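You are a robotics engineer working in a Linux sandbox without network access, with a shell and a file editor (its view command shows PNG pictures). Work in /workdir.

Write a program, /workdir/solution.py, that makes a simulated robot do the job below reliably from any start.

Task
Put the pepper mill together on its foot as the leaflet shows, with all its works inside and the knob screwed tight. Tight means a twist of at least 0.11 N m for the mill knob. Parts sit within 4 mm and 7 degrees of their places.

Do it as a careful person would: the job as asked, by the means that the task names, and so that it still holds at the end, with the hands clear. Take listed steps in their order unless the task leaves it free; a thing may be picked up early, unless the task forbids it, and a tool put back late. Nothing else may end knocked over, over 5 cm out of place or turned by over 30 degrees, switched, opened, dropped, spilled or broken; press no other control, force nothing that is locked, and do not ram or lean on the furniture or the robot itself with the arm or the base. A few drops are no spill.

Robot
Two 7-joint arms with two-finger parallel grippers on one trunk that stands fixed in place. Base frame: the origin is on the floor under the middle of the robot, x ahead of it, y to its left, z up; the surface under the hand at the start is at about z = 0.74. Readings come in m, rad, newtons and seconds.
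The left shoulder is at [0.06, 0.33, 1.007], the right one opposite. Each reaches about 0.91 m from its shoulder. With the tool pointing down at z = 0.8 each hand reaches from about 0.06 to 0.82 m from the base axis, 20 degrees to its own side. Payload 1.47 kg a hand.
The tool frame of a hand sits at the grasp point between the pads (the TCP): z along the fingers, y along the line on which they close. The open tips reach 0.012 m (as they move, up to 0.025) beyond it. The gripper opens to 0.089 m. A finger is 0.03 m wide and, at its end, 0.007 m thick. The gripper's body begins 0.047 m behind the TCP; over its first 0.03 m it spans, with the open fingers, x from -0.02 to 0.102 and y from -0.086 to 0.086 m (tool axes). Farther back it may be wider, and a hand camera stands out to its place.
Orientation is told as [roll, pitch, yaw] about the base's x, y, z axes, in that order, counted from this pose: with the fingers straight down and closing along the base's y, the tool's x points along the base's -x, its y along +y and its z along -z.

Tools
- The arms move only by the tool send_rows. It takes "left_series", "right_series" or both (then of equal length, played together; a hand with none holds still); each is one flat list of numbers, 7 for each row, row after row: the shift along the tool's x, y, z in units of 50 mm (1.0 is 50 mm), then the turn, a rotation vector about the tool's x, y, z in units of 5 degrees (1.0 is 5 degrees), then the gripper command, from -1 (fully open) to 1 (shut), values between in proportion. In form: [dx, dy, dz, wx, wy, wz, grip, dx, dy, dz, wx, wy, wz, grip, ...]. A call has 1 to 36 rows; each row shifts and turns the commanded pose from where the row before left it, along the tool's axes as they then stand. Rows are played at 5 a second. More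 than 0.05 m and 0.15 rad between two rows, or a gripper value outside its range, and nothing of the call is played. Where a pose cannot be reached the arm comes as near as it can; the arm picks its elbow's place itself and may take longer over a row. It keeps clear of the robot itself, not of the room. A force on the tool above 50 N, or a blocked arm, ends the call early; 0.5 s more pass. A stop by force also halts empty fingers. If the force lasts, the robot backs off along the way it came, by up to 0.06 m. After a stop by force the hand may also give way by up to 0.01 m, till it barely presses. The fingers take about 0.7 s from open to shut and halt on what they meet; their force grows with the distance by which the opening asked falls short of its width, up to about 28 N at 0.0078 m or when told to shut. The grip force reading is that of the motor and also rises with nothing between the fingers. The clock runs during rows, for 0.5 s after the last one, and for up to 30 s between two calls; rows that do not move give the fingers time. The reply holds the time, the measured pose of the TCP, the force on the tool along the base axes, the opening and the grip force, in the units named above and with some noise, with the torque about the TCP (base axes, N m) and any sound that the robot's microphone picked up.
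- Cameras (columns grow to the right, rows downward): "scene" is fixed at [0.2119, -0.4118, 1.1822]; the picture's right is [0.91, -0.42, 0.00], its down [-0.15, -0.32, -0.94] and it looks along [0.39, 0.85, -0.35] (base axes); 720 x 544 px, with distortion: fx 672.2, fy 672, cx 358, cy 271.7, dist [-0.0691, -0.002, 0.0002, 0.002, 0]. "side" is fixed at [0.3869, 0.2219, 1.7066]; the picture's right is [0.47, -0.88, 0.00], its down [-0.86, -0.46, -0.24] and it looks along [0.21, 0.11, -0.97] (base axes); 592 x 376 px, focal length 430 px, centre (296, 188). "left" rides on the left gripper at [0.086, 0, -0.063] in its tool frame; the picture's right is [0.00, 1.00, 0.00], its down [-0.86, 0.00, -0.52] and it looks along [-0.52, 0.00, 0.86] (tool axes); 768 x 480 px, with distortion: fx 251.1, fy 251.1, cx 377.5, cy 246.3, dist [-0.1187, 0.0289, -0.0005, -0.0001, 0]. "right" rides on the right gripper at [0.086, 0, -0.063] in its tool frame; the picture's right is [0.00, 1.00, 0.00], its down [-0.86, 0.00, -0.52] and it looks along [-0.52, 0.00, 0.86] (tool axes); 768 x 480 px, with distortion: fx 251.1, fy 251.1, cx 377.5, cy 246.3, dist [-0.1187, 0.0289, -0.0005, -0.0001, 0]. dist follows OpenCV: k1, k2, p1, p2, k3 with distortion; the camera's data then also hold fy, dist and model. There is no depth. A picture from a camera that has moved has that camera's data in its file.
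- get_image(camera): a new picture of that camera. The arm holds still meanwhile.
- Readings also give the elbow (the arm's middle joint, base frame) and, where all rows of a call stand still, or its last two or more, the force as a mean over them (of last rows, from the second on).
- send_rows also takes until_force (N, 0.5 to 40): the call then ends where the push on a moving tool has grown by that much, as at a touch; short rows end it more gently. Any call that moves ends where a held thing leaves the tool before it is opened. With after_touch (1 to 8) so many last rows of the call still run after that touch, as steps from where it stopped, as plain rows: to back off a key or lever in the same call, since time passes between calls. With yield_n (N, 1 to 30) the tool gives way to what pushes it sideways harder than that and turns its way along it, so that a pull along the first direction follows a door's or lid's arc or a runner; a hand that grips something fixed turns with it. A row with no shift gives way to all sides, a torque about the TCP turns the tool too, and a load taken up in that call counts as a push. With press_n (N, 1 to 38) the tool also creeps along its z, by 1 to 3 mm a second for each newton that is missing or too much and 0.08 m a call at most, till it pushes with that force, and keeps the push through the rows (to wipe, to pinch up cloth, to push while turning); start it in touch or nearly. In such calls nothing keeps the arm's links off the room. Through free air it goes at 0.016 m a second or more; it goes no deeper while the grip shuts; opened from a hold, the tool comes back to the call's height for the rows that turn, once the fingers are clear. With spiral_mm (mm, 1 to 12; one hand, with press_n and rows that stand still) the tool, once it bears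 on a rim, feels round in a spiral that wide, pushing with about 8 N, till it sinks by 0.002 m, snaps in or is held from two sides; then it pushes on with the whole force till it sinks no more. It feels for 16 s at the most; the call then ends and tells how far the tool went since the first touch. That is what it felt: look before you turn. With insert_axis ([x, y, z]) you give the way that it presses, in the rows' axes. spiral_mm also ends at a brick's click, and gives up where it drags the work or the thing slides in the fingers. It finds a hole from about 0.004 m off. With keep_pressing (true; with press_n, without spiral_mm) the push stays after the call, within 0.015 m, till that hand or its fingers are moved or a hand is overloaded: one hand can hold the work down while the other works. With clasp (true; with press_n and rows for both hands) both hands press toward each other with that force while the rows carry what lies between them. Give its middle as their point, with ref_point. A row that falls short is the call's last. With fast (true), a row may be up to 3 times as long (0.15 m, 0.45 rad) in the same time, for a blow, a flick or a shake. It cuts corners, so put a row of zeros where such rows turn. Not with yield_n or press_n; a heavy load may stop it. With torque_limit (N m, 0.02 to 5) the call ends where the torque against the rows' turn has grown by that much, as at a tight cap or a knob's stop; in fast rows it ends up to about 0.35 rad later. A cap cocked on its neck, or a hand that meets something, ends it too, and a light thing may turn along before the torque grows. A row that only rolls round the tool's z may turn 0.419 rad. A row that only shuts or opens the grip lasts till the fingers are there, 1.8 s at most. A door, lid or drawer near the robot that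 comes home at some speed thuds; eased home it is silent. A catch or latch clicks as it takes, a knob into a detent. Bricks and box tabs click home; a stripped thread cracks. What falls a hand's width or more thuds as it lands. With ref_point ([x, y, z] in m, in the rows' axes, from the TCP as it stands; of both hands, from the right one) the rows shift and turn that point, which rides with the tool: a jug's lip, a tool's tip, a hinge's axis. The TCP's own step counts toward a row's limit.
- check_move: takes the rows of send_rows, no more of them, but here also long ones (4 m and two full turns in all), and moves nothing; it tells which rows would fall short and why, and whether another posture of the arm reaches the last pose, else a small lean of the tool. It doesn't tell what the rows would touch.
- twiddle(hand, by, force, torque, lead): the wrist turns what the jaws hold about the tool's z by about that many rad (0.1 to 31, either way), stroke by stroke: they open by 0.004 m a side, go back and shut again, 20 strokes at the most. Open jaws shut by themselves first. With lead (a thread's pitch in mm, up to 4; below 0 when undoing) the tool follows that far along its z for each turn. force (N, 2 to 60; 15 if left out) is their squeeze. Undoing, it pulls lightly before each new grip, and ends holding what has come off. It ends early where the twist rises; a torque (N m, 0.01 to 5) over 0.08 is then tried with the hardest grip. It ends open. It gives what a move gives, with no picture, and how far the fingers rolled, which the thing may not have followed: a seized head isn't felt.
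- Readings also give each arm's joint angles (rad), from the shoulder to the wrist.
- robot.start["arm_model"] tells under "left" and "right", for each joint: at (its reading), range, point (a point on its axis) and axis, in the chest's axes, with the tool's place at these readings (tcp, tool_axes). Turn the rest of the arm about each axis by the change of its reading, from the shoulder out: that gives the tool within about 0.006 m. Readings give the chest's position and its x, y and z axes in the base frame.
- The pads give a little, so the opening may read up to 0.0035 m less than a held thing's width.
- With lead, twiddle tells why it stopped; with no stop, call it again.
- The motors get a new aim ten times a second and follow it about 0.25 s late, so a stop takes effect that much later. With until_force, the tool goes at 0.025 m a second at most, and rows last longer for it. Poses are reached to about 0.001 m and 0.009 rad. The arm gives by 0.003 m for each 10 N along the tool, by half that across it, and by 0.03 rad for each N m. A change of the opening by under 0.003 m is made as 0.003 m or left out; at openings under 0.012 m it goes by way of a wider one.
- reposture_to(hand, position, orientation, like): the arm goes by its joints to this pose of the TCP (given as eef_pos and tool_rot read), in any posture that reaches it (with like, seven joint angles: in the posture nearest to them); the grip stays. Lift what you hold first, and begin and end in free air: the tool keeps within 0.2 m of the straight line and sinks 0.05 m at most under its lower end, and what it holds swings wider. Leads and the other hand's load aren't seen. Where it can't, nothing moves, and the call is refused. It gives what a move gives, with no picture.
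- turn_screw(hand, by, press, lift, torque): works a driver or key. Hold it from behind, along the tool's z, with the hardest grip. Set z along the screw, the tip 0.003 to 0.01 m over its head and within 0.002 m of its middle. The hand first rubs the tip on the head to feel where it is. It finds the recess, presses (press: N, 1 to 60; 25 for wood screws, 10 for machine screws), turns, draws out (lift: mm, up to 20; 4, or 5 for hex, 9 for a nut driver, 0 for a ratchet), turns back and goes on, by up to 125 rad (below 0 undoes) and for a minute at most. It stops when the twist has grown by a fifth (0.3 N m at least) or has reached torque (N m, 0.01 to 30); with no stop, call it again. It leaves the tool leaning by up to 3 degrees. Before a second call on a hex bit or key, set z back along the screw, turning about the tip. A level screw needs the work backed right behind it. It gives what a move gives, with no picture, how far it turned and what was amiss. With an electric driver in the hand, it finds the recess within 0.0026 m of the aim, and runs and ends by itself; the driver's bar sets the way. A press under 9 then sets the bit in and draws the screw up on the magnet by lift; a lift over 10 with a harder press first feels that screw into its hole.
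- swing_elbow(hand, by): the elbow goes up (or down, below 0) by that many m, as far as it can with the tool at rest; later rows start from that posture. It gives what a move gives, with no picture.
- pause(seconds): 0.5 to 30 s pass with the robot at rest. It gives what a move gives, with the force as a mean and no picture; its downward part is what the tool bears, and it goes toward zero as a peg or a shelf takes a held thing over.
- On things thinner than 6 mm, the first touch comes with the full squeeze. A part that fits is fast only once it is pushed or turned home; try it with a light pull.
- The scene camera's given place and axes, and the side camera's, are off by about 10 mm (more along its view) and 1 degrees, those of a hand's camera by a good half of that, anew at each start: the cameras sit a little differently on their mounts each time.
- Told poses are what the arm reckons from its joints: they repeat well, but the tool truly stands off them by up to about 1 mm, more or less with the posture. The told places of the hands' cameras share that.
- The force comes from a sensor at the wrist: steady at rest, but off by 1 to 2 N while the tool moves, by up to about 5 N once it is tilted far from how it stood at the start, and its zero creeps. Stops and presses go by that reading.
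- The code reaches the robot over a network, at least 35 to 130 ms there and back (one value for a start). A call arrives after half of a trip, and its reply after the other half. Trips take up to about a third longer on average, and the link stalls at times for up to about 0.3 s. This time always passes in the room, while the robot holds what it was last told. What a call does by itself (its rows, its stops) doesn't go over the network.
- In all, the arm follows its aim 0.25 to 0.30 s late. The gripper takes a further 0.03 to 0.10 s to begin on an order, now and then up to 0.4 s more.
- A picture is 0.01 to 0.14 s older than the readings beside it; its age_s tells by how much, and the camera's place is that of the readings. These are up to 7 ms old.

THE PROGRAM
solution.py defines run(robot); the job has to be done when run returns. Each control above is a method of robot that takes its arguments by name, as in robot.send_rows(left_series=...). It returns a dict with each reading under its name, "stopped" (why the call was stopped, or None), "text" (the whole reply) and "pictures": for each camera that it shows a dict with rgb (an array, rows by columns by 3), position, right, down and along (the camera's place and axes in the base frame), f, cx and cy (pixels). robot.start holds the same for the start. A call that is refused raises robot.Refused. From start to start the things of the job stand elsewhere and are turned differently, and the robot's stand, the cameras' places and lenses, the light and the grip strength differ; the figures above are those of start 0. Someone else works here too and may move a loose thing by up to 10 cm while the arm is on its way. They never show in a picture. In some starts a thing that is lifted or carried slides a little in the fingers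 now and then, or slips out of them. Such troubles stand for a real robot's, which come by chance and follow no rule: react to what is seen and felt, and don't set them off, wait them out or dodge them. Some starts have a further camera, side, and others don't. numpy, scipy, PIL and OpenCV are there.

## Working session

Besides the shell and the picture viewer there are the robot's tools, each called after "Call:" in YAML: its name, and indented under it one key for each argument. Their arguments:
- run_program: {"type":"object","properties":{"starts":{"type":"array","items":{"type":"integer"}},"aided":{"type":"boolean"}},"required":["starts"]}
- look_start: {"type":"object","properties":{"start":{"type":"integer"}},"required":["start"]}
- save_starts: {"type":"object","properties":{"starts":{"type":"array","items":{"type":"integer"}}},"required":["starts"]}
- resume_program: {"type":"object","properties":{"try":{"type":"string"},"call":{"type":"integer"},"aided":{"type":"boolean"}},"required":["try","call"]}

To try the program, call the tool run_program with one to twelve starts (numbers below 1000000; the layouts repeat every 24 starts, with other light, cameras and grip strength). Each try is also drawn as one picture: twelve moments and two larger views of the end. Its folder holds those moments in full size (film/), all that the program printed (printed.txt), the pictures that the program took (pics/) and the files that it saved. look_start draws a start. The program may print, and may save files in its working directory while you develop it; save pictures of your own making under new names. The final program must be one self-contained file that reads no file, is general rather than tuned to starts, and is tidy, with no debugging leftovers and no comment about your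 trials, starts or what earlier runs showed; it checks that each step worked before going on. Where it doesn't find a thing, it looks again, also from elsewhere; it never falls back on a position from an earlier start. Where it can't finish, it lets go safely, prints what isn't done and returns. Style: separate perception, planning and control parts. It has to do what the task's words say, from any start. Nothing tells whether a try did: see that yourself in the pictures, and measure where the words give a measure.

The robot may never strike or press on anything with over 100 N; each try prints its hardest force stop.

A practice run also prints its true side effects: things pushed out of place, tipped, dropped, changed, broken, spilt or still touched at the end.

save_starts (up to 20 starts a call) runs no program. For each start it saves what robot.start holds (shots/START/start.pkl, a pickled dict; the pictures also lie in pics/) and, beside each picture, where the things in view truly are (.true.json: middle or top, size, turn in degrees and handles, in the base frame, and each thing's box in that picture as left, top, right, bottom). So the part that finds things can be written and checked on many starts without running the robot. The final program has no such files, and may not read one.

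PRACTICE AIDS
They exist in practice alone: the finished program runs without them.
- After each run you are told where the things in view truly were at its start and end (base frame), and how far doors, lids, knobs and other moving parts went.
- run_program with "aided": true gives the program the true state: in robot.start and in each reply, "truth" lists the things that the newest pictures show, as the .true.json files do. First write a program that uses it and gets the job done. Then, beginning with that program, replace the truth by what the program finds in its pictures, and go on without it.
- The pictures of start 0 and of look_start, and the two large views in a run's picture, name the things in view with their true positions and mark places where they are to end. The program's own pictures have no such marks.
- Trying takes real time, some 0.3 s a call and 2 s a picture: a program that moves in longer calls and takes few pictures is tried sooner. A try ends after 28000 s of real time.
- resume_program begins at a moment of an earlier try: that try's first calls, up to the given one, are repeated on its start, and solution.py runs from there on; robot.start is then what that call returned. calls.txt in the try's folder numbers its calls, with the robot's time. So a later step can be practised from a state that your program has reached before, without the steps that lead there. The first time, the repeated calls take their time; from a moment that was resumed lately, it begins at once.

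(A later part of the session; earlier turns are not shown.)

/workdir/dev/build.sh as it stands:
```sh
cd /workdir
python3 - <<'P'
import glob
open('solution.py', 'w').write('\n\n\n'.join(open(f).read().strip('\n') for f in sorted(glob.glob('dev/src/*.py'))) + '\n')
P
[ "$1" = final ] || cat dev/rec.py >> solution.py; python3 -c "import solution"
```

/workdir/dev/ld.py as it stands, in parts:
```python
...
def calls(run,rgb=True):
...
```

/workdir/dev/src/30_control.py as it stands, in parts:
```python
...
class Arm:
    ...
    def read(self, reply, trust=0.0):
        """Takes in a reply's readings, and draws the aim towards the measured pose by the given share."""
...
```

View /workdir/runs/042_start209/film.png

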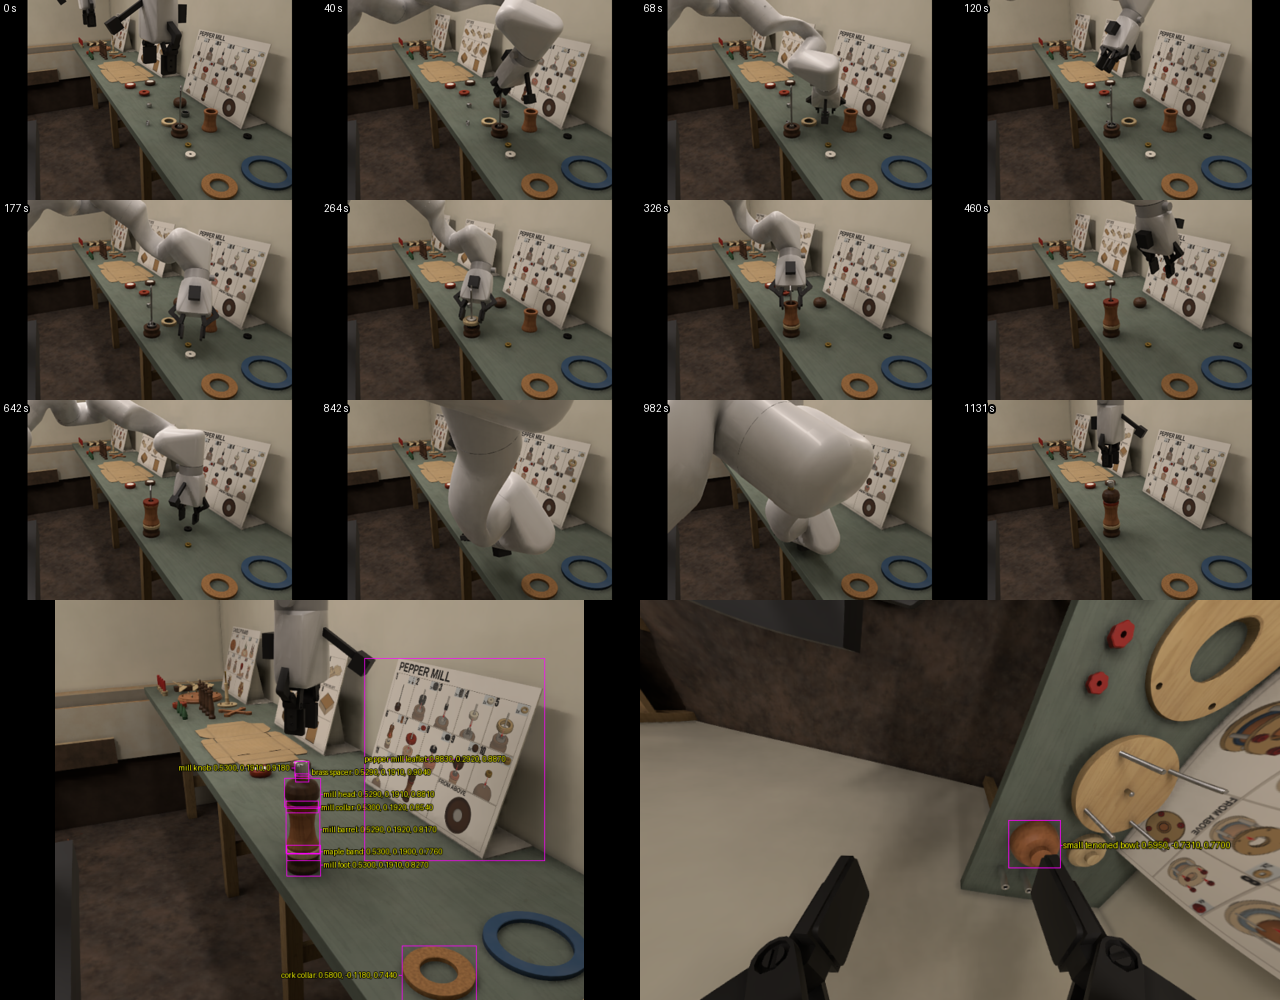

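```bash
cd /workdir; sh dev/build.sh final; cp solution.py /tmp/sol_final3.py; sh dev/build.sh
```

```text
(no output)
```

Call:
run_program:
  starts: [300,301,302,303,304,305,306,307,308,309,310,311]
  aided: true

```text
start 300: the program ran to its end; ended at 886 s after 283 calls; force stops 0; side effects: none; picture: runs/043_start300/film.png
truly, at the start (base frame, m): mill foot middle [0.737, 0.138, 0.827], turned 23.0 degrees; ring burr middle [0.769, 0.269, 0.749], turned -133.0 degrees; mill spring middle [0.663, 0.222, 0.748], turned 154.0 degrees; shaft guide middle [0.714, -0.024, 0.744], turned 60.0 degrees; maple band middle [0.547, 0.226, 0.746], turned 180.0 degrees; mill barrel middle [0.537, 0.003, 0.775], turned -116.0 degrees; mill collar middle [0.749, 0.37, 0.748], turned -52.0 degrees; drive disc middle [0.631, 0.404, 0.744], turned 122.0 degrees; mill head middle [0.632, 0.497, 0.759], turned -75.0 degrees; brass spacer middle [0.665, 0.293, 0.744], turned -92.0 degrees; mill knob middle [0.548, 0.461, 0.75], turned -166.0 degrees; cork collar middle [0.58, -0.118, 0.744], turned -90.0 degrees; clamp knob middle [0.555, -0.21, 0.749], turned -90.0 degrees; rim pad middle [0.73, -0.128, 0.744], turned -90.0 degrees; clamp knob middle [0.555, -0.276, 0.749], turned -90.0 degrees
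truly, at the end (base frame, m): mill foot middle [0.529, 0.143, 0.827], turned 46.0 degrees; ring burr middle [0.529, 0.144, 0.769], turned -125.0 degrees; mill spring middle [0.529, 0.143, 0.782], turned 109.0 degrees; shaft guide middle [0.529, 0.144, 0.794], turned -25.0 degrees; maple band middle [0.529, 0.143, 0.776], turned -174.0 degrees; mill barrel middle [0.528, 0.144, 0.817], turned -78.0 degrees; mill collar middle [0.528, 0.145, 0.854], turned -92.0 degrees; drive disc middle [0.529, 0.143, 0.866], turned 156.0 degrees; mill head middle [0.529, 0.143, 0.881], turned 162.0 degrees; brass spacer middle [0.528, 0.143, 0.904], turned -126.0 degrees; mill knob middle [0.529, 0.143, 0.918], turned 161.0 degrees; cork collar middle [0.58, -0.118, 0.744], turned -90.0 degrees; pepper mill leaflet middle [0.878, 0.285, 0.887], turned -91.0 degrees; small tenoned bowl middle [0.595, -0.731, 0.77], turned -90.0 degrees; rim pad middle [0.73, -0.128, 0.744], turned -90.0 degrees; clamp knob middle [0.555, -0.21, 0.749], turned -90.0 degrees
truly, parts that move: gift box inner wall turns from 90 (shut) to 0 (open) degrees: 0 at the start, 0 to 0 on the way, 0 at the end; gift box wall top turns from 90 (shut) to 0 (open) degrees: -0 at the start, -0 to -0 on the way, -0 at the end; gift box front wall turns from 90 (shut) to 0 (open) degrees: -0 at the start, -0 to -0 on the way, -0 at the end; gift box left front ear turns from 90 (shut) to 0 (open) degrees: -0 at the start, -0 to -0 on the way, -0 at the end

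start 301: the program ran to its end; ended at 614 s after 318 calls; force stops 0; side effects: mill burr on the floor; picture: runs/043_start301/film.png
truly, at the start (base frame, m): mill foot middle [0.681, 0.501, 0.827], turned -30.0 degrees; ring burr middle [0.544, 0.036, 0.749], turned 146.0 degrees; mill spring middle [0.664, 0.291, 0.748], turned -23.0 degrees; shaft guide middle [0.573, 0.491, 0.744], turned 95.0 degrees; maple band middle [0.548, 0.565, 0.746], turned 52.0 degrees; mill barrel middle [0.677, 0.089, 0.775], turned -138.0 degrees; mill collar middle [0.563, 0.154, 0.748], turned -14.0 degrees; drive disc middle [0.58, 0.24, 0.744], turned -22.0 degrees; mill head middle [0.688, 0.22, 0.759], turned 16.0 degrees; brass spacer middle [0.812, -0.012, 0.744], turned -137.0 degrees; mill knob middle [0.677, 0.393, 0.75], turned -177.0 degrees; cork collar middle [0.58, -0.118, 0.744], turned -90.0 degrees; clamp knob middle [0.555, -0.21, 0.749], turned -90.0 degrees; tea light holder middle [0.61, 0.667, 0.749], turned -90.0 degrees
truly, at the end (base frame, m): mill foot middle [0.526, 0.282, 0.827], turned -31.0 degrees; ring burr middle [0.107, 0.436, 0.009], turned -8.0 degrees; mill spring middle [0.664, 0.291, 0.748], turned -23.0 degrees; shaft guide middle [0.573, 0.491, 0.744], turned 95.0 degrees; maple band middle [0.548, 0.565, 0.746], turned 52.0 degrees; mill barrel middle [0.677, 0.089, 0.775], turned -138.0 degrees; mill collar middle [0.583, 0.126, 0.748], turned -148.0 degrees; drive disc middle [0.58, 0.24, 0.744], turned -22.0 degrees; mill head middle [0.688, 0.22, 0.759], turned 16.0 degrees; brass spacer middle [0.812, -0.012, 0.744], turned -137.0 degrees; mill knob middle [0.677, 0.393, 0.75], turned -177.0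 degrees; small tenoned bowl middle [0.595, -0.731, 0.77], turned -90.0 degrees; tea light holder middle [0.61, 0.667, 0.749], turned -90.0 degrees; pepper mill leaflet middle [0.82, 0.356, 0.887], turned -85.0 degrees
truly, parts that move: gift box inner wall turns from 90 (shut) to 0 (open) degrees: 0 at the start, 0 to 0 on the way, 0 at the end; gift box wall top turns from 90 (shut) to 0 (open) degrees: -0 at the start, -0 to -0 on the way, -0 at the end
Setback: what the left hand held has slipped out of it.
Setback: the ring burr is not to be found.
Setback: the ring burr is not to be found.
Setback: the ring burr is not to be found.
Setback: the ring burr is not to be found.
Setback: the ring burr is not to be found.
Setback: the ring burr is not to be found.
Not done: the ring burr is not fitted, the spring is not fitted, the shaft guide is not fitted, the maple band is not fitted, the barrel is not fitted, the collar is not fitted, the drive disc is not fitted, the head is not fitted, the brass spacer is not fitted, the knob is not fitted, the knob is not tight.

start 302: the program ran to its end; ended at 938 s after 306 calls; force stops 0; side effects: none; picture: runs/043_start302/film.png
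truly, at the start (base frame, m): mill foot middle [0.615, 0.088, 0.827], turned -44.0 degrees; ring burr middle [0.517, 0.49, 0.749], turned 127.0 degrees; mill spring middle [0.748, 0.375, 0.748], turned 35.0 degrees; shaft guide middle [0.716, 0.192, 0.744], turned 121.0 degrees; maple band middle [0.602, 0.436, 0.746], turned 60.0 degrees; mill barrel middle [0.543, -0.023, 0.775], turned 97.0 degrees; mill collar middle [0.715, 0.267, 0.748], turned -111.0 degrees; drive disc middle [0.73, 0.084, 0.744], turned -171.0 degrees; mill head middle [0.551, 0.226, 0.759], turned -71.0 degrees; brass spacer middle [0.59, 0.316, 0.744], turned -90.0 degrees; mill knob middle [0.678, 0.508, 0.75], turned -6.0 degrees; cork collar middle [0.58, -0.118, 0.744], turned -90.0 degrees; clamp knob middle [0.555, -0.21, 0.749], turned -90.0 degrees; tea light holder middle [0.61, 0.667, 0.749], turned -90.0 degrees; clamp knob middle [0.555, -0.276, 0.749], turned -90.0 degrees; rim pad middle [0.73, -0.128, 0.744], turned -90.0 degrees
truly, at the end (base frame, m): mill foot middle [0.527, 0.25, 0.827], turned -36.0 degrees; ring burr middle [0.527, 0.249, 0.769], turned 33.0 degrees; mill spring middle [0.528, 0.249, 0.782], turned -64.0 degrees; shaft guide middle [0.527, 0.25, 0.794], turned 75.0 degrees; maple band middle [0.527, 0.25, 0.776], turned 24.0 degrees; mill barrel middle [0.527, 0.251, 0.817], turned 98.0 degrees; mill collar middle [0.527, 0.252, 0.854], turned 180.0 degrees; drive disc middle [0.528, 0.249, 0.866], turned -146.0 degrees; mill head middle [0.528, 0.25, 0.881], turned -74.0 degrees; brass spacer middle [0.527, 0.25, 0.904], turned -121.0 degrees; mill knob middle [0.527, 0.25, 0.918], turned 70.0 degrees; pepper mill leaflet middle [0.852,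 0.277, 0.887], turned -94.0 degrees; small tenoned bowl middle [0.595, -0.731, 0.77], turned -90.0 degrees
truly, parts that move: gift box inner wall turns from 90 (shut) to 0 (open) degrees: 0 at the start, 0 to 0 on the way, 0 at the end; gift box wall top turns from 90 (shut) to 0 (open) degrees: -0 at the start, -0 to -0 on the way, -0 at the end; gift box left front ear turns from 90 (shut) to 0 (open) degrees: -0 at the start, -0 to -0 on the way, -0 at the end

start 303: the program ran to its end; ended at 937 s after 312 calls; force stops 0; side effects: none; picture: runs/043_start303/film.png
truly, at the start (base frame, m): mill foot middle [0.752, 0.231, 0.827], turned -83.0 degrees; ring burr middle [0.531, 0.288, 0.749], turned -13.0 degrees; mill spring middle [0.515, 0.029, 0.748], turned -137.0 degrees; shaft guide middle [0.676, 0.287, 0.744], turned 119.0 degrees; maple band middle [0.62, 0.508, 0.746], turned 52.0 degrees; mill barrel middle [0.729, 0.094, 0.775], turned 126.0 degrees; mill collar middle [0.557, 0.372, 0.748], turned 27.0 degrees; drive disc middle [0.583, 0.193, 0.744], turned 164.0 degrees; mill head middle [0.749, 0.528, 0.759], turned -71.0 degrees; brass spacer middle [0.641, 0.201, 0.744], turned -45.0 degrees; mill knob middle [0.629, 0.385, 0.75], turned -40.0 degrees; cork collar middle [0.58, -0.118, 0.744], turned -90.0 degrees; clamp knob middle [0.555, -0.21, 0.749], turned -90.0 degrees; rim pad middle [0.73, -0.128, 0.744], turned -90.0 degrees; clamp knob middle [0.555, -0.276, 0.749], turned -90.0 degrees; tea light holder middle [0.61, 0.667, 0.749], turned -90.0 degrees
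truly, at the end (base frame, m): mill foot middle [0.53, 0.141, 0.827], turned -38.0 degrees; ring burr middle [0.529, 0.141, 0.769], turned 38.0 degrees; mill spring middle [0.53, 0.141, 0.782], turned -138.0 degrees; shaft guide middle [0.529, 0.142, 0.794], turned 82.0 degrees; maple band middle [0.529, 0.141, 0.776], turned -48.0 degrees; mill barrel middle [0.529, 0.142, 0.817], turned 95.0 degrees; mill collar middle [0.529, 0.143, 0.854], turned 60.0 degrees; drive disc middle [0.529, 0.141, 0.866], turned 155.0 degrees; mill head middle [0.529, 0.142, 0.881], turned -168.0 degrees; brass spacer middle [0.529, 0.141, 0.904], turned -53.0 degrees; mill knob middle [0.53, 0.141, 0.918], turned -55.0 degrees; cork collar middle [0.58, -0.118, 0.744], turned -90.0 degrees; pepper mill leaflet middle [0.877, 0.273, 0.887], turned -87.0 degrees; small tenoned bowl middle [0.595, -0.731, 0.77], turned -90.0 degrees; rim pad middle [0.73, -0.128, 0.744], turned -90.0 degrees
truly, parts that move: gift box inner wall turns from 90 (shut) to 0 (open) degrees: 0 at the start, 0 to 0 on the way, 0 at the end; gift box wall top turns from 90 (shut) to 0 (open) degrees: -0 at the start, -0 to -0 on the way, -0 at the end; gift box front wall turns from 90 (shut) to 0 (open) degrees: -0 at the start, -0 to -0 on the way, -0 at the end; gift box right front ear turns from 90 (shut) to 0 (open) degrees: -0 at the start, -0 to -0 on the way, -0 at the end
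Setback: the knob is not where it was.

start 304: the program ran to its end; ended at 873 s after 283 calls; force stops 0; side effects: none; picture: runs/043_start304/film.png
truly, at the start (base frame, m): mill foot middle [0.604, 0.383, 0.827], turned -170.0 degrees; ring burr middle [0.51, 0.137, 0.749], turned 131.0 degrees; mill spring middle [0.643, 0.1, 0.748], turned 14.0 degrees; shaft guide middle [0.678, 0.272, 0.744], turned 66.0 degrees; maple band middle [0.577, 0.262, 0.746], turned 69.0 degrees; mill barrel middle [0.691, 0.179, 0.775], turned -140.0 degrees; mill collar middle [0.562, 0.564, 0.748], turned 144.0 degrees; drive disc middle [0.638, -0.025, 0.744], turned -103.0 degrees; mill head middle [0.705, 0.49, 0.759], turned -44.0 degrees; brass spacer middle [0.72, 0.078, 0.744], turned 122.0 degrees; mill knob middle [0.626, 0.529, 0.75], turned -166.0 degrees; cork collar middle [0.58, -0.118, 0.744], turned -90.0 degrees; clamp knob middle [0.555, -0.21, 0.749], turned -90.0 degrees; tea light holder middle [0.61, 0.667, 0.749], turned -90.0 degrees; rim pad middle [0.73, -0.128, 0.744], turned -90.0 degrees; clamp knob middle [0.555, -0.276, 0.749], turned -90.0 degrees
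truly, at the end (base frame, m): mill foot middle [0.563, 0.18, 0.827], turned 133.0 degrees; ring burr middle [0.563, 0.179, 0.769], turned 125.0 degrees; shaft guide middle [0.562, 0.18, 0.794], turned 17.0 degrees; maple band middle [0.563, 0.179, 0.776], turned 73.0 degrees; mill barrel middle [0.563, 0.18, 0.817], turned 170.0 degrees; mill collar middle [0.563, 0.18, 0.854], turned 75.0 degrees; drive disc middle [0.562, 0.18, 0.866], turned -175.0 degrees; mill head middle [0.563, 0.181, 0.881], turned -102.0 degrees; brass spacer middle [0.562, 0.18, 0.904], turned 60.0 degrees; mill knob middle [0.563, 0.18, 0.918], turned -132.0 degrees; pepper mill leaflet middle [0.871, 0.321, 0.887], turned -91.0 degrees; cork collar middle [0.58, -0.118, 0.744], turned -90.0 degrees; small tenoned bowl middle [0.595, -0.731, 0.77], turned -90.0 degrees; rim pad middle [0.73, -0.128, 0.744], turned -90.0 degrees
truly, parts that move: gift box inner wall turns from 90 (shut) to 0 (open) degrees: 0 at the start, 0 to 0 on the way, 0 at the end; gift box wall top turns from 90 (shut) to 0 (open) degrees: -0 at the start, -0 to -0 on the way, -0 at the end; gift box left front ear turns from 90 (shut) to 0 (open) degrees: -0 at the start, -0 to -0 on the way, -0 at the end; gift box front wall turns from 90 (shut) to 0 (open) degrees: -0 at the start, -0 to -0 on the way, -0 at the end

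start 305: the program ran to its end; ended at 1044 s after 362 calls; force stops 0; side effects: none; picture: runs/043_start305/film.png
truly, at the start (base frame, m): mill foot middle [0.614, 0.149, 0.827], turned 174.0 degrees; ring burr middle [0.701, 0.262, 0.749], turned 81.0 degrees; mill spring middle [0.541, 0.254, 0.748], turned -36.0 degrees; shaft guide middle [0.582, 0.024, 0.744], turned -108.0 degrees; maple band middle [0.616, 0.233, 0.746], turned -80.0 degrees; mill barrel middle [0.727, 0.137, 0.775], turned -168.0 degrees; mill collar middle [0.638, 0.54, 0.748], turned 38.0 degrees; drive disc middle [0.81, 0.036, 0.744], turned -21.0 degrees; mill head middle [0.727, 0.353, 0.759], turned 49.0 degrees; brass spacer middle [0.604, 0.073, 0.744], turned -87.0 degrees; mill knob middle [0.604, 0.397, 0.75], turned -78.0 degrees; clamp knob middle [0.555, -0.276, 0.749], turned -90.0 degrees; clamp knob middle [0.555, -0.21, 0.749], turned -90.0 degrees; small tenoned bowl middle [0.595, -0.731, 0.77], turned -90.0 degrees; clamp ring middle [0.715, -0.323, 0.746], turned -90.0 degrees
truly, at the end (base frame, m): mill foot middle [0.525, 0.147, 0.827], turned 171.0 degrees; ring burr middle [0.524, 0.147, 0.769], turned 95.0 degrees; shaft guide middle [0.525, 0.148, 0.794], turned -101.0 degrees; maple band middle [0.525, 0.147, 0.776], turned -131.0 degrees; mill barrel middle [0.525, 0.148, 0.817], turned 163.0 degrees; mill collar middle [0.525, 0.149, 0.854], turned -40.0 degrees; drive disc middle [0.524, 0.147, 0.866], turned 46.0 degrees; mill head middle [0.525, 0.147, 0.881], turned 50.0 degrees; brass spacer middle [0.524, 0.147, 0.904], turned -80.0 degrees; mill knob middle [0.525, 0.147, 0.918], turned -29.0 degrees; cork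 collar middle [0.58, -0.118, 0.744], turned -90.0 degrees; small tenoned bowl middle [0.595, -0.731, 0.77], turned -90.0 degrees; pepper mill leaflet middle [0.882, 0.292, 0.887], turned -90.0 degrees; rim pad middle [0.73, -0.128, 0.744], turned -90.0 degrees; clamp knob middle [0.555, -0.21, 0.749], turned -90.0 degrees
truly, parts that move: gift box inner wall turns from 90 (shut) to 0 (open) degrees: 0 at the start, 0 to 0 on the way, 0 at the end; gift box wall top turns from 90 (shut) to 0 (open) degrees: -0 at the start, -0 to -0 on the way, -0 at the end; gift box front wall turns from 90 (shut) to 0 (open) degrees: -0 at the start, -0 to -0 on the way, -0 at the end
Setback: what the left hand held has slipped out of it.
Setback: what the left hand held has slipped out of it.

start 306: the program ran to its end; ended at 923 s after 288 calls; force stops 0; side effects: none; picture: runs/043_start306/film.png
truly, at the start (base frame, m): mill foot middle [0.699, 0.072, 0.827], turned -135.0 degrees; ring burr middle [0.648, 0.22, 0.749], turned -102.0 degrees; mill spring middle [0.739, 0.434, 0.748], turned 102.0 degrees; shaft guide middle [0.867, 0.061, 0.744], turned -136.0 degrees; maple band middle [0.584, 0.485, 0.746], turned -64.0 degrees; mill barrel middle [0.744, 0.277, 0.775], turned -126.0 degrees; mill collar middle [0.652, 0.307, 0.748], turned -47.0 degrees; drive disc middle [0.562, 0.132, 0.744], turned 6.0 degrees; mill head middle [0.736, 0.552, 0.759], turned 53.0 degrees; brass spacer middle [0.606, 0.137, 0.744], turned -75.0 degrees; mill knob middle [0.652, 0.393, 0.75], turned -8.0 degrees; clamp knob middle [0.555, -0.226, 0.749], turned -90.0 degrees; tea light holder middle [0.61, 0.717, 0.749], turned -90.0 degrees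; small tenoned bowl middle [0.595, -0.681, 0.77], turned -90.0 degrees; clamp knob middle [0.555, -0.16, 0.749], turned -90.0 degrees; clamp ring middle [0.715, -0.273, 0.746], turned -90.0 degrees
truly, at the end (base frame, m): mill foot middle [0.527, 0.285, 0.827], turned -93.0 degrees; ring burr middle [0.527, 0.284, 0.769], turned -106.0 degrees; shaft guide middle [0.527, 0.285, 0.794], turned -38.0 degrees; maple band middle [0.527, 0.284, 0.776], turned -59.0 degrees; mill barrel middle [0.527, 0.284, 0.817], turned -89.0 degrees; mill collar middle [0.527, 0.284, 0.854], turned -72.0 degrees; drive disc middle [0.527, 0.285, 0.866], turned -21.0 degrees; mill head middle [0.527, 0.285, 0.881], turned -14.0 degrees; brass spacer middle [0.527, 0.285, 0.904], turned -102.0 degrees; mill knob middle [0.527, 0.285, 0.918], turned -47.0 degrees; pepper mill leaflet middle [0.881, 0.355, 0.887], turned -91.0 degrees; small tenoned bowl middle [0.595, -0.681, 0.77], turned -90.0 degrees; cork collar middle [0.58, -0.068, 0.744], turned -90.0 degrees
truly, parts that move: gift box inner wall turns from 90 (shut) to 0 (open) degrees: 0 at the start, 0 to 0 on the way, 0 at the end; gift box wall top turns from 90 (shut) to 0 (open) degrees: -0 at the start, -0 to -0 on the way, -0 at the end

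start 307: the program ran to its end; ended at 996 s after 330 calls; force stops 0; side effects: none; picture: runs/043_start307/film.png
truly, at the start (base frame, m): mill foot middle [0.71, 0.327, 0.827], turned -7.0 degrees; ring burr middle [0.562, -0.014, 0.749], turned 157.0 degrees; mill spring middle [0.648, 0.099, 0.748], turned 75.0 degrees; shaft guide middle [0.569, 0.273, 0.744], turned -128.0 degrees; maple band middle [0.697, 0.56, 0.746], turned 145.0 degrees; mill barrel middle [0.708, 0.224, 0.775], turned 76.0 degrees; mill collar middle [0.562, 0.571, 0.748], turned 24.0 degrees; drive disc middle [0.577, 0.481, 0.744], turned 172.0 degrees; mill head middle [0.697, 0.426, 0.759], turned 68.0 degrees; brass spacer middle [0.771, 0.255, 0.744], turned 115.0 degrees; mill knob middle [0.603, 0.166, 0.75], turned -105.0 degrees; clamp knob middle [0.555, -0.276, 0.749], turned -90.0 degrees; clamp knob middle [0.555, -0.21, 0.749], turned -90.0 degrees; clamp ring middle [0.715, -0.323, 0.746], turned -90.0 degrees
truly, at the end (base frame, m): mill foot middle [0.528, 0.202, 0.827], turned 0.0 degrees; ring burr middle [0.528, 0.202, 0.769], turned 152.0 degrees; shaft guide middle [0.528, 0.202, 0.794], turned 162.0 degrees; maple band middle [0.528, 0.202, 0.776], turned -173.0 degrees; mill barrel middle [0.529, 0.201, 0.817], turned 124.0 degrees; mill collar middle [0.529, 0.201, 0.854], turned -59.0 degrees; drive disc middle [0.528, 0.202, 0.866], turned 84.0 degrees; mill head middle [0.529, 0.202, 0.881], turned 8.0 degrees; brass spacer middle [0.529, 0.202, 0.904], turned -153.0 degrees; mill knob middle [0.528, 0.202, 0.918], turned -36.0 degrees; pepper mill leaflet middle [0.87, 0.296, 0.887], turned -88.0 degrees; small tenoned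 bowl middle [0.595, -0.731, 0.77], turned -90.0 degrees; cork collar middle [0.58, -0.118, 0.744], turned -90.0 degrees
truly, parts that move: gift box inner wall turns from 90 (shut) to 0 (open) degrees: 0 at the start, 0 to 0 on the way, 0 at the end; gift box wall top turns from 90 (shut) to 0 (open) degrees: -0 at the start, -0 to -0 on the way, -0 at the end; gift box front wall turns from 90 (shut) to 0 (open) degrees: -0 at the start, -0 to -0 on the way, -0 at the end; gift box left front ear turns from 90 (shut) to 0 (open) degrees: -0 at the start, -0 to -0 on the way, -0 at the end
Setback: the collar is not where it was.

start 308: the program ran to its end; ended at 998 s after 317 calls; force stops 0; side effects: none; picture: runs/043_start308/film.png
truly, at the start (base frame, m): mill foot middle [0.659, 0.429, 0.827], turned 148.0 degrees; ring burr middle [0.709, 0.161, 0.749], turned -155.0 degrees; mill spring middle [0.677, -0.033, 0.748], turned 64.0 degrees; shaft guide middle [0.679, 0.348, 0.744], turned -98.0 degrees; maple band middle [0.69, 0.577, 0.746], turned 151.0 degrees; mill barrel middle [0.551, 0.084, 0.775], turned -13.0 degrees; mill collar middle [0.748, 0.473, 0.748], turned 22.0 degrees; drive disc middle [0.699, 0.052, 0.744], turned -35.0 degrees; mill head middle [0.614, 0.176, 0.759], turned 99.0 degrees; brass spacer middle [0.635, 0.246, 0.744], turned 8.0 degrees; mill knob middle [0.761, 0.317, 0.75], turned 119.0 degrees; cork collar middle [0.58, -0.118, 0.744], turned -90.0 degrees; clamp knob middle [0.555, -0.21, 0.749], turned -90.0 degrees; clamp knob middle [0.555, -0.276, 0.749], turned -90.0 degrees; rim pad middle [0.73, -0.128, 0.744], turned -90.0 degrees
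truly, at the end (base frame, m): mill foot middle [0.525, 0.272, 0.827], turned -168.0 degrees; ring burr middle [0.525, 0.272, 0.769], turned -160.0 degrees; mill spring middle [0.524, 0.272, 0.782], turned -4.0 degrees; shaft guide middle [0.524, 0.272, 0.794], turned -139.0 degrees; maple band middle [0.525, 0.271, 0.776], turned -62.0 degrees; mill barrel middle [0.524, 0.272, 0.817], turned 54.0 degrees; mill collar middle [0.524, 0.273, 0.854], turned -70.0 degrees; drive disc middle [0.524, 0.272, 0.866], turned -112.0 degrees; mill head middle [0.525, 0.272, 0.881], turned 124.0 degrees; brass spacer middle [0.525, 0.272, 0.904], turned 6.0 degrees; mill knob middle [0.525, 0.272, 0.918], turned 100.0 degrees; pepper mill leaflet middle [0.868, 0.207, 0.887], turned -94.0 degrees; small tenoned bowl middle [0.595, -0.731, 0.77], turned -90.0 degrees
truly, parts that move: gift box inner wall turns from 90 (shut) to 0 (open) degrees: 0 at the start, 0 to 0 on the way, 0 at the end; gift box wall top turns from 90 (shut) to 0 (open) degrees: -0 at the start, -0 to -0 on the way, -0 at the end; gift box front wall turns from 90 (shut) to 0 (open) degrees: -0 at the start, -0 to -0 on the way, -0 at the end; gift box right front ear turns from 90 (shut) to 0 (open) degrees: -0 at the start, -0 to -0 on the way, -0 at the end; gift box left front ear turns from 90 (shut) to 0 (open) degrees: -0 at the start, -0 to -0 on the way, -0 at the end
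Setback: the maple band is not where it was.

start 309: the program ran to its end; ended at 951 s after 329 calls; force stops 0; side effects: none; picture: runs/043_start309/film.png
truly, at the start (base frame, m): mill foot middle [0.708, 0.398, 0.827], turned -68.0 degrees; ring burr middle [0.673, 0.552, 0.749], turned 105.0 degrees; mill spring middle [0.498, 0.351, 0.748], turned 167.0 degrees; shaft guide middle [0.554, 0.232, 0.744], turned 101.0 degrees; maple band middle [0.569, 0.372, 0.746], turned -173.0 degrees; mill barrel middle [0.609, 0.066, 0.775], turned 162.0 degrees; mill collar middle [0.64, 0.191, 0.748], turned -29.0 degrees; drive disc middle [0.644, 0.325, 0.744], turned -173.0 degrees; mill head middle [0.608, 0.471, 0.759], turned 59.0 degrees; brass spacer middle [0.72, 0.243, 0.744], turned -73.0 degrees; mill knob middle [0.775, 0.277, 0.75], turned -92.0 degrees; cork collar middle [0.58, -0.118, 0.744], turned -90.0 degrees; tea light holder middle [0.61, 0.667, 0.749], turned -90.0 degrees; clamp knob middle [0.555, -0.21, 0.749], turned -90.0 degrees
truly, at the end (base frame, m): mill foot middle [0.522, 0.161, 0.827], turned -16.0 degrees; ring burr middle [0.522, 0.161, 0.769], turned -138.0 degrees; shaft guide middle [0.522, 0.162, 0.794], turned 122.0 degrees; maple band middle [0.522, 0.161, 0.776], turned 150.0 degrees; mill barrel middle [0.522, 0.163, 0.817], turned 174.0 degrees; mill collar middle [0.521, 0.163, 0.854], turned -48.0 degrees; drive disc middle [0.522, 0.161, 0.866], turned 174.0 degrees; mill head middle [0.522, 0.162, 0.881], turned 65.0 degrees; brass spacer middle [0.522, 0.161, 0.904], turned -73.0 degrees; mill knob middle [0.522, 0.161, 0.918], turned -44.0 degrees; cork collar middle [0.58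, -0.118, 0.744], turned -90.0 degrees; small tenoned bowl middle [0.595, -0.731, 0.77], turned -90.0 degrees; pepper mill leaflet middle [0.882, 0.292, 0.887], turned -90.0 degrees; rim pad middle [0.73, -0.128, 0.744], turned -90.0 degrees
truly, parts that move: gift box inner wall turns from 90 (shut) to 0 (open) degrees: 0 at the start, 0 to 0 on the way, 0 at the end; gift box wall top turns from 90 (shut) to 0 (open) degrees: -0 at the start, -0 to -0 on the way, -0 at the end; gift box front wall turns from 90 (shut) to 0 (open) degrees: -0 at the start, -0 to -0 on the way, -0 at the end
Setback: the head is not where it was.

start 310: the program ran to its end; ended at 928 s after 287 calls; force stops 0; side effects: none; picture: runs/043_start310/film.png
truly, at the start (base frame, m): mill foot middle [0.594, 0.154, 0.827], turned -146.0 degrees; ring burr middle [0.691, 0.109, 0.749], turned -77.0 degrees; mill spring middle [0.749, 0.062, 0.748], turned -8.0 degrees; shaft guide middle [0.581, -0.029, 0.744], turned -17.0 degrees; maple band middle [0.636, 0.482, 0.746], turned 13.0 degrees; mill barrel middle [0.756, 0.134, 0.775], turned 82.0 degrees; mill collar middle [0.527, 0.257, 0.748], turned -31.0 degrees; drive disc middle [0.658, 0.3, 0.744], turned 95.0 degrees; mill head middle [0.744, 0.425, 0.759], turned 92.0 degrees; brass spacer middle [0.771, -0.002, 0.744], turned -111.0 degrees; mill knob middle [0.699, 0.252, 0.75], turned -145.0 degrees; cork collar middle [0.58, -0.118, 0.744], turned -90.0 degrees; clamp knob middle [0.555, -0.21, 0.749], turned -90.0 degrees
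truly, at the end (base frame, m): mill foot middle [0.602, 0.209, 0.827], turned -158.0 degrees; ring burr middle [0.602, 0.209, 0.769], turned -51.0 degrees; mill spring middle [0.601, 0.208, 0.782], turned 44.0 degrees; shaft guide middle [0.601, 0.209, 0.794], turned 9.0 degrees; maple band middle [0.602, 0.209, 0.776], turned -52.0 degrees; mill barrel middle [0.601, 0.209, 0.817], turned 78.0 degrees; mill collar middle [0.602, 0.209, 0.854], turned -42.0 degrees; drive disc middle [0.601, 0.209, 0.866], turned 87.0 degrees; mill head middle [0.601, 0.21, 0.881], turned 54.0 degrees; brass spacer middle [0.601, 0.209, 0.904], turned -77.0 degrees; mill knob middle [0.602, 0.209, 0.918], turned 46.0 degrees; pepper mill leaflet middle [0.883, 0.292, 0.887], turned -90.0 degrees; small tenoned bowl middle [0.595, -0.731, 0.77], turned -90.0 degrees; cork collar middle [0.58, -0.118, 0.744], turned -90.0 degrees; rim pad middle [0.73, -0.128, 0.744], turned -90.0 degrees
truly, parts that move: gift box inner wall turns from 90 (shut) to 0 (open) degrees: 0 at the start, 0 to 0 on the way, 0 at the end; gift box wall top turns from 90 (shut) to 0 (open) degrees: -0 at the start, -0 to -0 on the way, -0 at the end

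start 311: the program ran to its end; ended at 956 s after 307 calls; force stops 0; side effects: none; picture: runs/043_start311/film.png
truly, at the start (base frame, m): mill foot middle [0.672, 0.026, 0.827], turned -22.0 degrees; ring burr middle [0.676, 0.39, 0.749], turned 29.0 degrees; mill spring middle [0.66, 0.483, 0.748], turned -54.0 degrees; shaft guide middle [0.532, 0.065, 0.744], turned -57.0 degrees; maple band middle [0.59, 0.503, 0.746], turned 45.0 degrees; mill barrel middle [0.601, 0.326, 0.775], turned 92.0 degrees; mill collar middle [0.562, 0.241, 0.748], turned 82.0 degrees; drive disc middle [0.696, 0.268, 0.744], turned -79.0 degrees; mill head middle [0.753, 0.556, 0.759], turned -91.0 degrees; brass spacer middle [0.615, 0.166, 0.744], turned 63.0 degrees; mill knob middle [0.772, 0.274, 0.75], turned -71.0 degrees; cork collar middle [0.58, -0.118, 0.744], turned -90.0 degrees; clamp knob middle [0.555, -0.21, 0.749], turned -90.0 degrees
truly, at the end (base frame, m): mill foot middle [0.524, 0.139, 0.827], turned -38.0 degrees; ring burr middle [0.524, 0.139, 0.769], turned -60.0 degrees; shaft guide middle [0.525, 0.139, 0.794], turned -62.0 degrees; maple band middle [0.524, 0.138, 0.776], turned 112.0 degrees; mill barrel middle [0.525, 0.138, 0.817], turned 78.0 degrees; mill collar middle [0.525, 0.138, 0.854], turned 39.0 degrees; drive disc middle [0.524, 0.138, 0.866], turned -138.0 degrees; mill head middle [0.524, 0.138, 0.881], turned 26.0 degrees; brass spacer middle [0.524, 0.139, 0.904], turned 45.0 degrees; mill knob middle [0.524, 0.139, 0.918], turned -115.0 degrees; cork collar middle [0.58, -0.118, 0.744], turned -90.0 degrees; small tenoned bowl middle [0.595, -0.731, 0.77], turned -90.0 degrees; pepper mill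 leaflet middle [0.882, 0.292, 0.887], turned -90.0 degrees; rim pad middle [0.73, -0.128, 0.744], turned -90.0 degrees; clamp knob middle [0.555, -0.21, 0.749], turned -90.0 degrees
truly, parts that move: gift box inner wall turns from 90 (shut) to 0 (open) degrees: 0 at the start, 0 to 0 on the way, 0 at the end; gift box wall top turns from 90 (shut) to 0 (open) degrees: -0 at the start, -0 to -0 on the way, -0 at the end; gift box left front ear turns from 90 (shut) to 0 (open) degrees: -0 at the start, -0 to -0 on the way, -0 at the end; gift box right front ear turns from 90 (shut) to 0 (open) degrees: -0 at the start, -0 to -0 on the way, -0 at the end
```

```bash
cd /workdir; head -24 runs/043_start301/out.txt | cut -c1-200; cat > dev/slips.py <<'P'
"""slips.py GLOB : where each slip happened"""
import sys; sys.path.insert(0,'/workdir/dev')
from ld import *
np.set_printoptions(precision=3)
for run in sorted(glob.glob('/workdir/runs/'+sys.argv[1]+'/calls.pkl')):
    run=run.split('/')[-2]; C=calls(run,False); shut=None
    takes=[(int(m[1]),m[2]) for m in re.finditer(r'\[(\d+)\] take (.*)',open(f'/workdir/runs/{run}/out.txt').read())] if os.path.exists(f'/workdir/runs/{run}/out.txt') else []
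    for i,(n,kw,r) in enumerate(C):
        if not isinstance(r,dict) or 'left_eef_pos' not in r: continue
        if n=='send_rows' and len(kw.get('left_series',[]))==7 and kw['left_series'][6]==1: shut=r
        if r.get('stopped') and 'left the tool' in r['stopped'] and shut:
            rows=np.reshape(kw.get('left_series',[0]*7),(-1,7)); m=re.search(r'row (\d+)',r['stopped']); k=int(m[1])-1 if m else 0
            print(run,i,[p for c,p in takes if c<=i][-1:],'since grip %.1fs'%(r['t']-shut['t']),'F',shut['left_gripper_force'],'from',np.array(shut['left_eef_pos']),'at',np.array(r['left_eef_pos']),'row',k+1,'/',len(rows),'v %.2f'%(np.linalg.norm(rows[min(k,len(rows)-1),:3])*0.25))
P
python3 dev/slips.py '0[2-4]*'
```

```text
[16]   standing foot:0.67 head:0.81 band:0.76 rrel:0.75 llar:0.63 burr:0.75 uide:0.83 disc:0.80 acer:0.71 knob:0.45 ring:0.54
[16] survey 7 True fitted 0 missing [] []
[16]   plan (0.2, array([ 676.9,  492.3,  986.6,   38. , -289.6]), 16)
[16] take foot
[19]   locate foot [680.4 501.6] by [ 0.4  0.5 -0.2] like 0.68
[22]   locate foot [680.3 501.6] by [-0.1 -0.  -0.7] like 0.66
[26]   load [37.1  0.2 61.9] gap 5.6
[26] set_down foot
[26]   plan (0.2, array([ 521. ,  275.3,  931.7,   38.2, -290.7]), 14)
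[29]   felt left [ 521.6  274.3  900.8   38.3 -290.9] short 3.09 F [ 1.5 -0.5  0.2]
[31]   plan (0.2, array([ 540.4,   36.1,  834.2,   38. , -346.2]), 22)
[31] take ring burr
[34]   locate ring burr [543.3  36.7] by [-0.2 -0.2 -0.6] like 0.68
[37]   locate ring burr [543.8  36.9] by [ 0.4  0.2 -0.2] like 0.66
[41]   load [16.3  0.3 26.8] gap 31.9
[41]   plan (0.5, array([ 520.7,  265. ,  982.7,   38.2, -280.7]), 18)
[42] TROUBLE what the left hand held has slipped out of it
[62]   standing foot:0.69 head:0.80 band:0.77 rrel:0.76 llar:0.63 uide:0.83 disc:0.78 knob:0.45 acer:0.71 ring:0.53
[62]   onshaft ring burr 26.0 -0.07
[62] survey 7 False fitted 0 missing ['ring burr'] []
[76]   standing foot:0.69 head:0.80 band:0.76 rrel:0.77 llar:0.57 uide:0.77 disc:0.74 knob:0.44 acer:0.74 ring:0.62
[76]   onshaft ring burr 23.87 -0.06
[76] survey 14 False fitted 0 missing ['ring burr'] []
[90]   standing foot:0.72 head:0.80 band:0.72 rrel:0.73 llar:0.62 uide:0.79 disc:0.72 knob:0.39 acer:0.75 ring:0.58
020_start101 216 ['head'] since grip 3.9s F 28.0 from [0.57  0.506 0.768] at [0.569 0.506 0.907] row 7 / 25 v 0.09
020_start102 108 ['maple band'] since grip 6.1s F 27.5 from [0.668 0.43  0.767] at [0.592 0.326 0.978] row 17 / 24 v 0.10
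020_start105 42 ['ring burr'] since grip 4.3s F 27.6 from [0.74  0.28  0.778] at [0.74  0.281 0.951] row 8 / 23 v 0.09
020_start105 272 ['head'] since grip 126.9s F 27.9 from [0.651 0.425 0.767] at [0.627 0.2   0.998] row 7 / 12 v 0.12
021_start105 393 ['knob'] since grip 51.7s F 27.9 from [0.502 0.248 0.942] at [0.676 0.428 1.   ] row 8 / 11 v 0.12
021_start106 41 ['ring burr'] since grip 1.8s F 28.0 from [0.735 0.393 0.778] at [0.734 0.393 0.809] row 5 / 5 v 0.00
021_start106 71 ['ring burr'] since grip 1.4s F 28.3 from [0.728 0.396 0.779] at [0.728 0.396 0.808] row 5 / 5 v 0.00
022_start109 740 ['knob'] since grip 5.0s F 28.0 from [0.691 0.403 0.768] at [0.548 0.331 0.843] row 11 / 11 v 0.00
024_start113 273 ['knob'] since grip 6.7s F 28.0 from [0.669 0.426 0.773] at [0.656 0.398 0.872] row 14 / 36 v 0.02
024_start113 436 ['knob'] since grip 5.0s F 27.6 from [0.553 0.347 0.77 ] at [0.553 0.347 0.955] row 9 / 36 v 0.09
025_start115 41 ['ring burr'] since grip 1.8s F 27.4 from [ 0.558 -0.014  0.778] at [ 0.558 -0.014  0.809] row 5 / 5 v 0.00
025_start115 151 ['maple band'] since grip 8.0s F 26.9 from [0.695 0.557 0.767] at [0.554 0.271 0.978] row 27 / 33 v 0.10
025_start115 297 ['head'] since grip 4.2s F 26.7 from [0.698 0.425 0.767] at [0.698 0.426 0.939] row 8 / 27 v 0.09
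025_start115 861 ['head'] since grip 1.8s F 26.9 from [0.594 0.473 0.767] at [0.594 0.473 0.797] row 5 / 5 v 0.00
025_start115 937 ['head'] since grip 5.1s F 26.3 from [0.563 0.511 0.768] at [0.564 0.511 0.971] row 10 / 36 v 0.09
025_start115 976 ['head'] since grip 4.3s F 26.6 from [0.643 0.577 0.767] at [0.642 0.578 0.939] row 8 / 32 v 0.09
029_start124 183 ['drive disc'] since grip 3.6s F 23.4 from [0.626 0.128 0.767] at [0.627 0.129 0.871] row 5 / 20 v 0.09
029_start126 258 ['knob'] since grip 6.8s F 20.0 from [0.685 0.371 0.768] at [0.637 0.338 0.98 ] row 23 / 36 v 0.02
029_start127 27 ['ring burr'] since grip 1.5s F 27.7 from [0.633 0.213 0.779] at [0.632 0.213 0.809] row 5 / 5 v 0.00
029_start133 208 ['drive disc'] since grip 4.9s F 27.9 from [0.579 0.24  0.766] at [0.581 0.226 0.98 ] row 11 / 22 v 0.09
030_start134 55 ['ring burr'] since grip 1.7s F 28.0 from [0.518 0.488 0.78 ] at [0.518 0.488 0.81 ] row 5 / 5 v 0.00
030_start135 41 ['ring burr'] since grip 1.8s F 27.6 from [0.534 0.287 0.78 ] at [0.534 0.287 0.81 ] row 5 / 5 v 0.00
030_start135 281 ['knob'] since grip 5.6s F 27.8 from [0.629 0.385 0.768] at [0.588 0.288 0.98 ] row 16 / 27 v 0.10
030_start136 206 ['head'] since grip 5.8s F 27.4 from [0.706 0.49  0.768] at [0.662 0.394 0.98 ] row 16 / 31 v 0.09
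030_start143 181 ['drive disc'] since grip 3.3s F 26.4 from [0.696 0.269 0.766] at [0.696 0.269 0.847] row 3 / 23 v 0.09
030_start143 243 ['head'] since grip 5.9s F 25.9 from [0.752 0.555 0.772] at [0.686 0.44  0.98 ] row 16 / 35 v 0.10
040_start126 246 ['knob'] since grip 5.0s F 19.5 from [0.687 0.369 0.769] at [0.649 0.346 0.98 ] row 14 / 27 v 0.07
040_start126 322 ['knob'] since grip 6.8s F 19.8 from [0.587 0.476 0.771] at [0.512 0.484 0.98 ] row 20 / 36 v 0.03
040_start143 306 ['brass spacer'] since grip 4.2s F 26.2 from [0.616 0.162 0.771] at [0.615 0.162 0.951] row 9 / 18 v 0.09
041_start131 183 ['collar'] since grip 4.9s F 20.9 from [0.696 0.102 0.775] at [0.696 0.104 0.979] row 10 / 24 v 0.10
043_start301 42 ['ring burr'] since grip 5.3s F 28.0 from [0.541 0.035 0.782] at [0.529 0.172 0.939] row 12 / 20 v 0.10
043_start305 110 ['maple band'] since grip 4.9s F 27.6 from [0.615 0.233 0.768] at [0.615 0.232 0.931] row 8 / 20 v 0.09
043_start305 220 ['drive disc'] since grip 3.9s F 27.2 from [0.805 0.036 0.771] at [0.805 0.036 0.882] row 5 / 27 v 0.10
```

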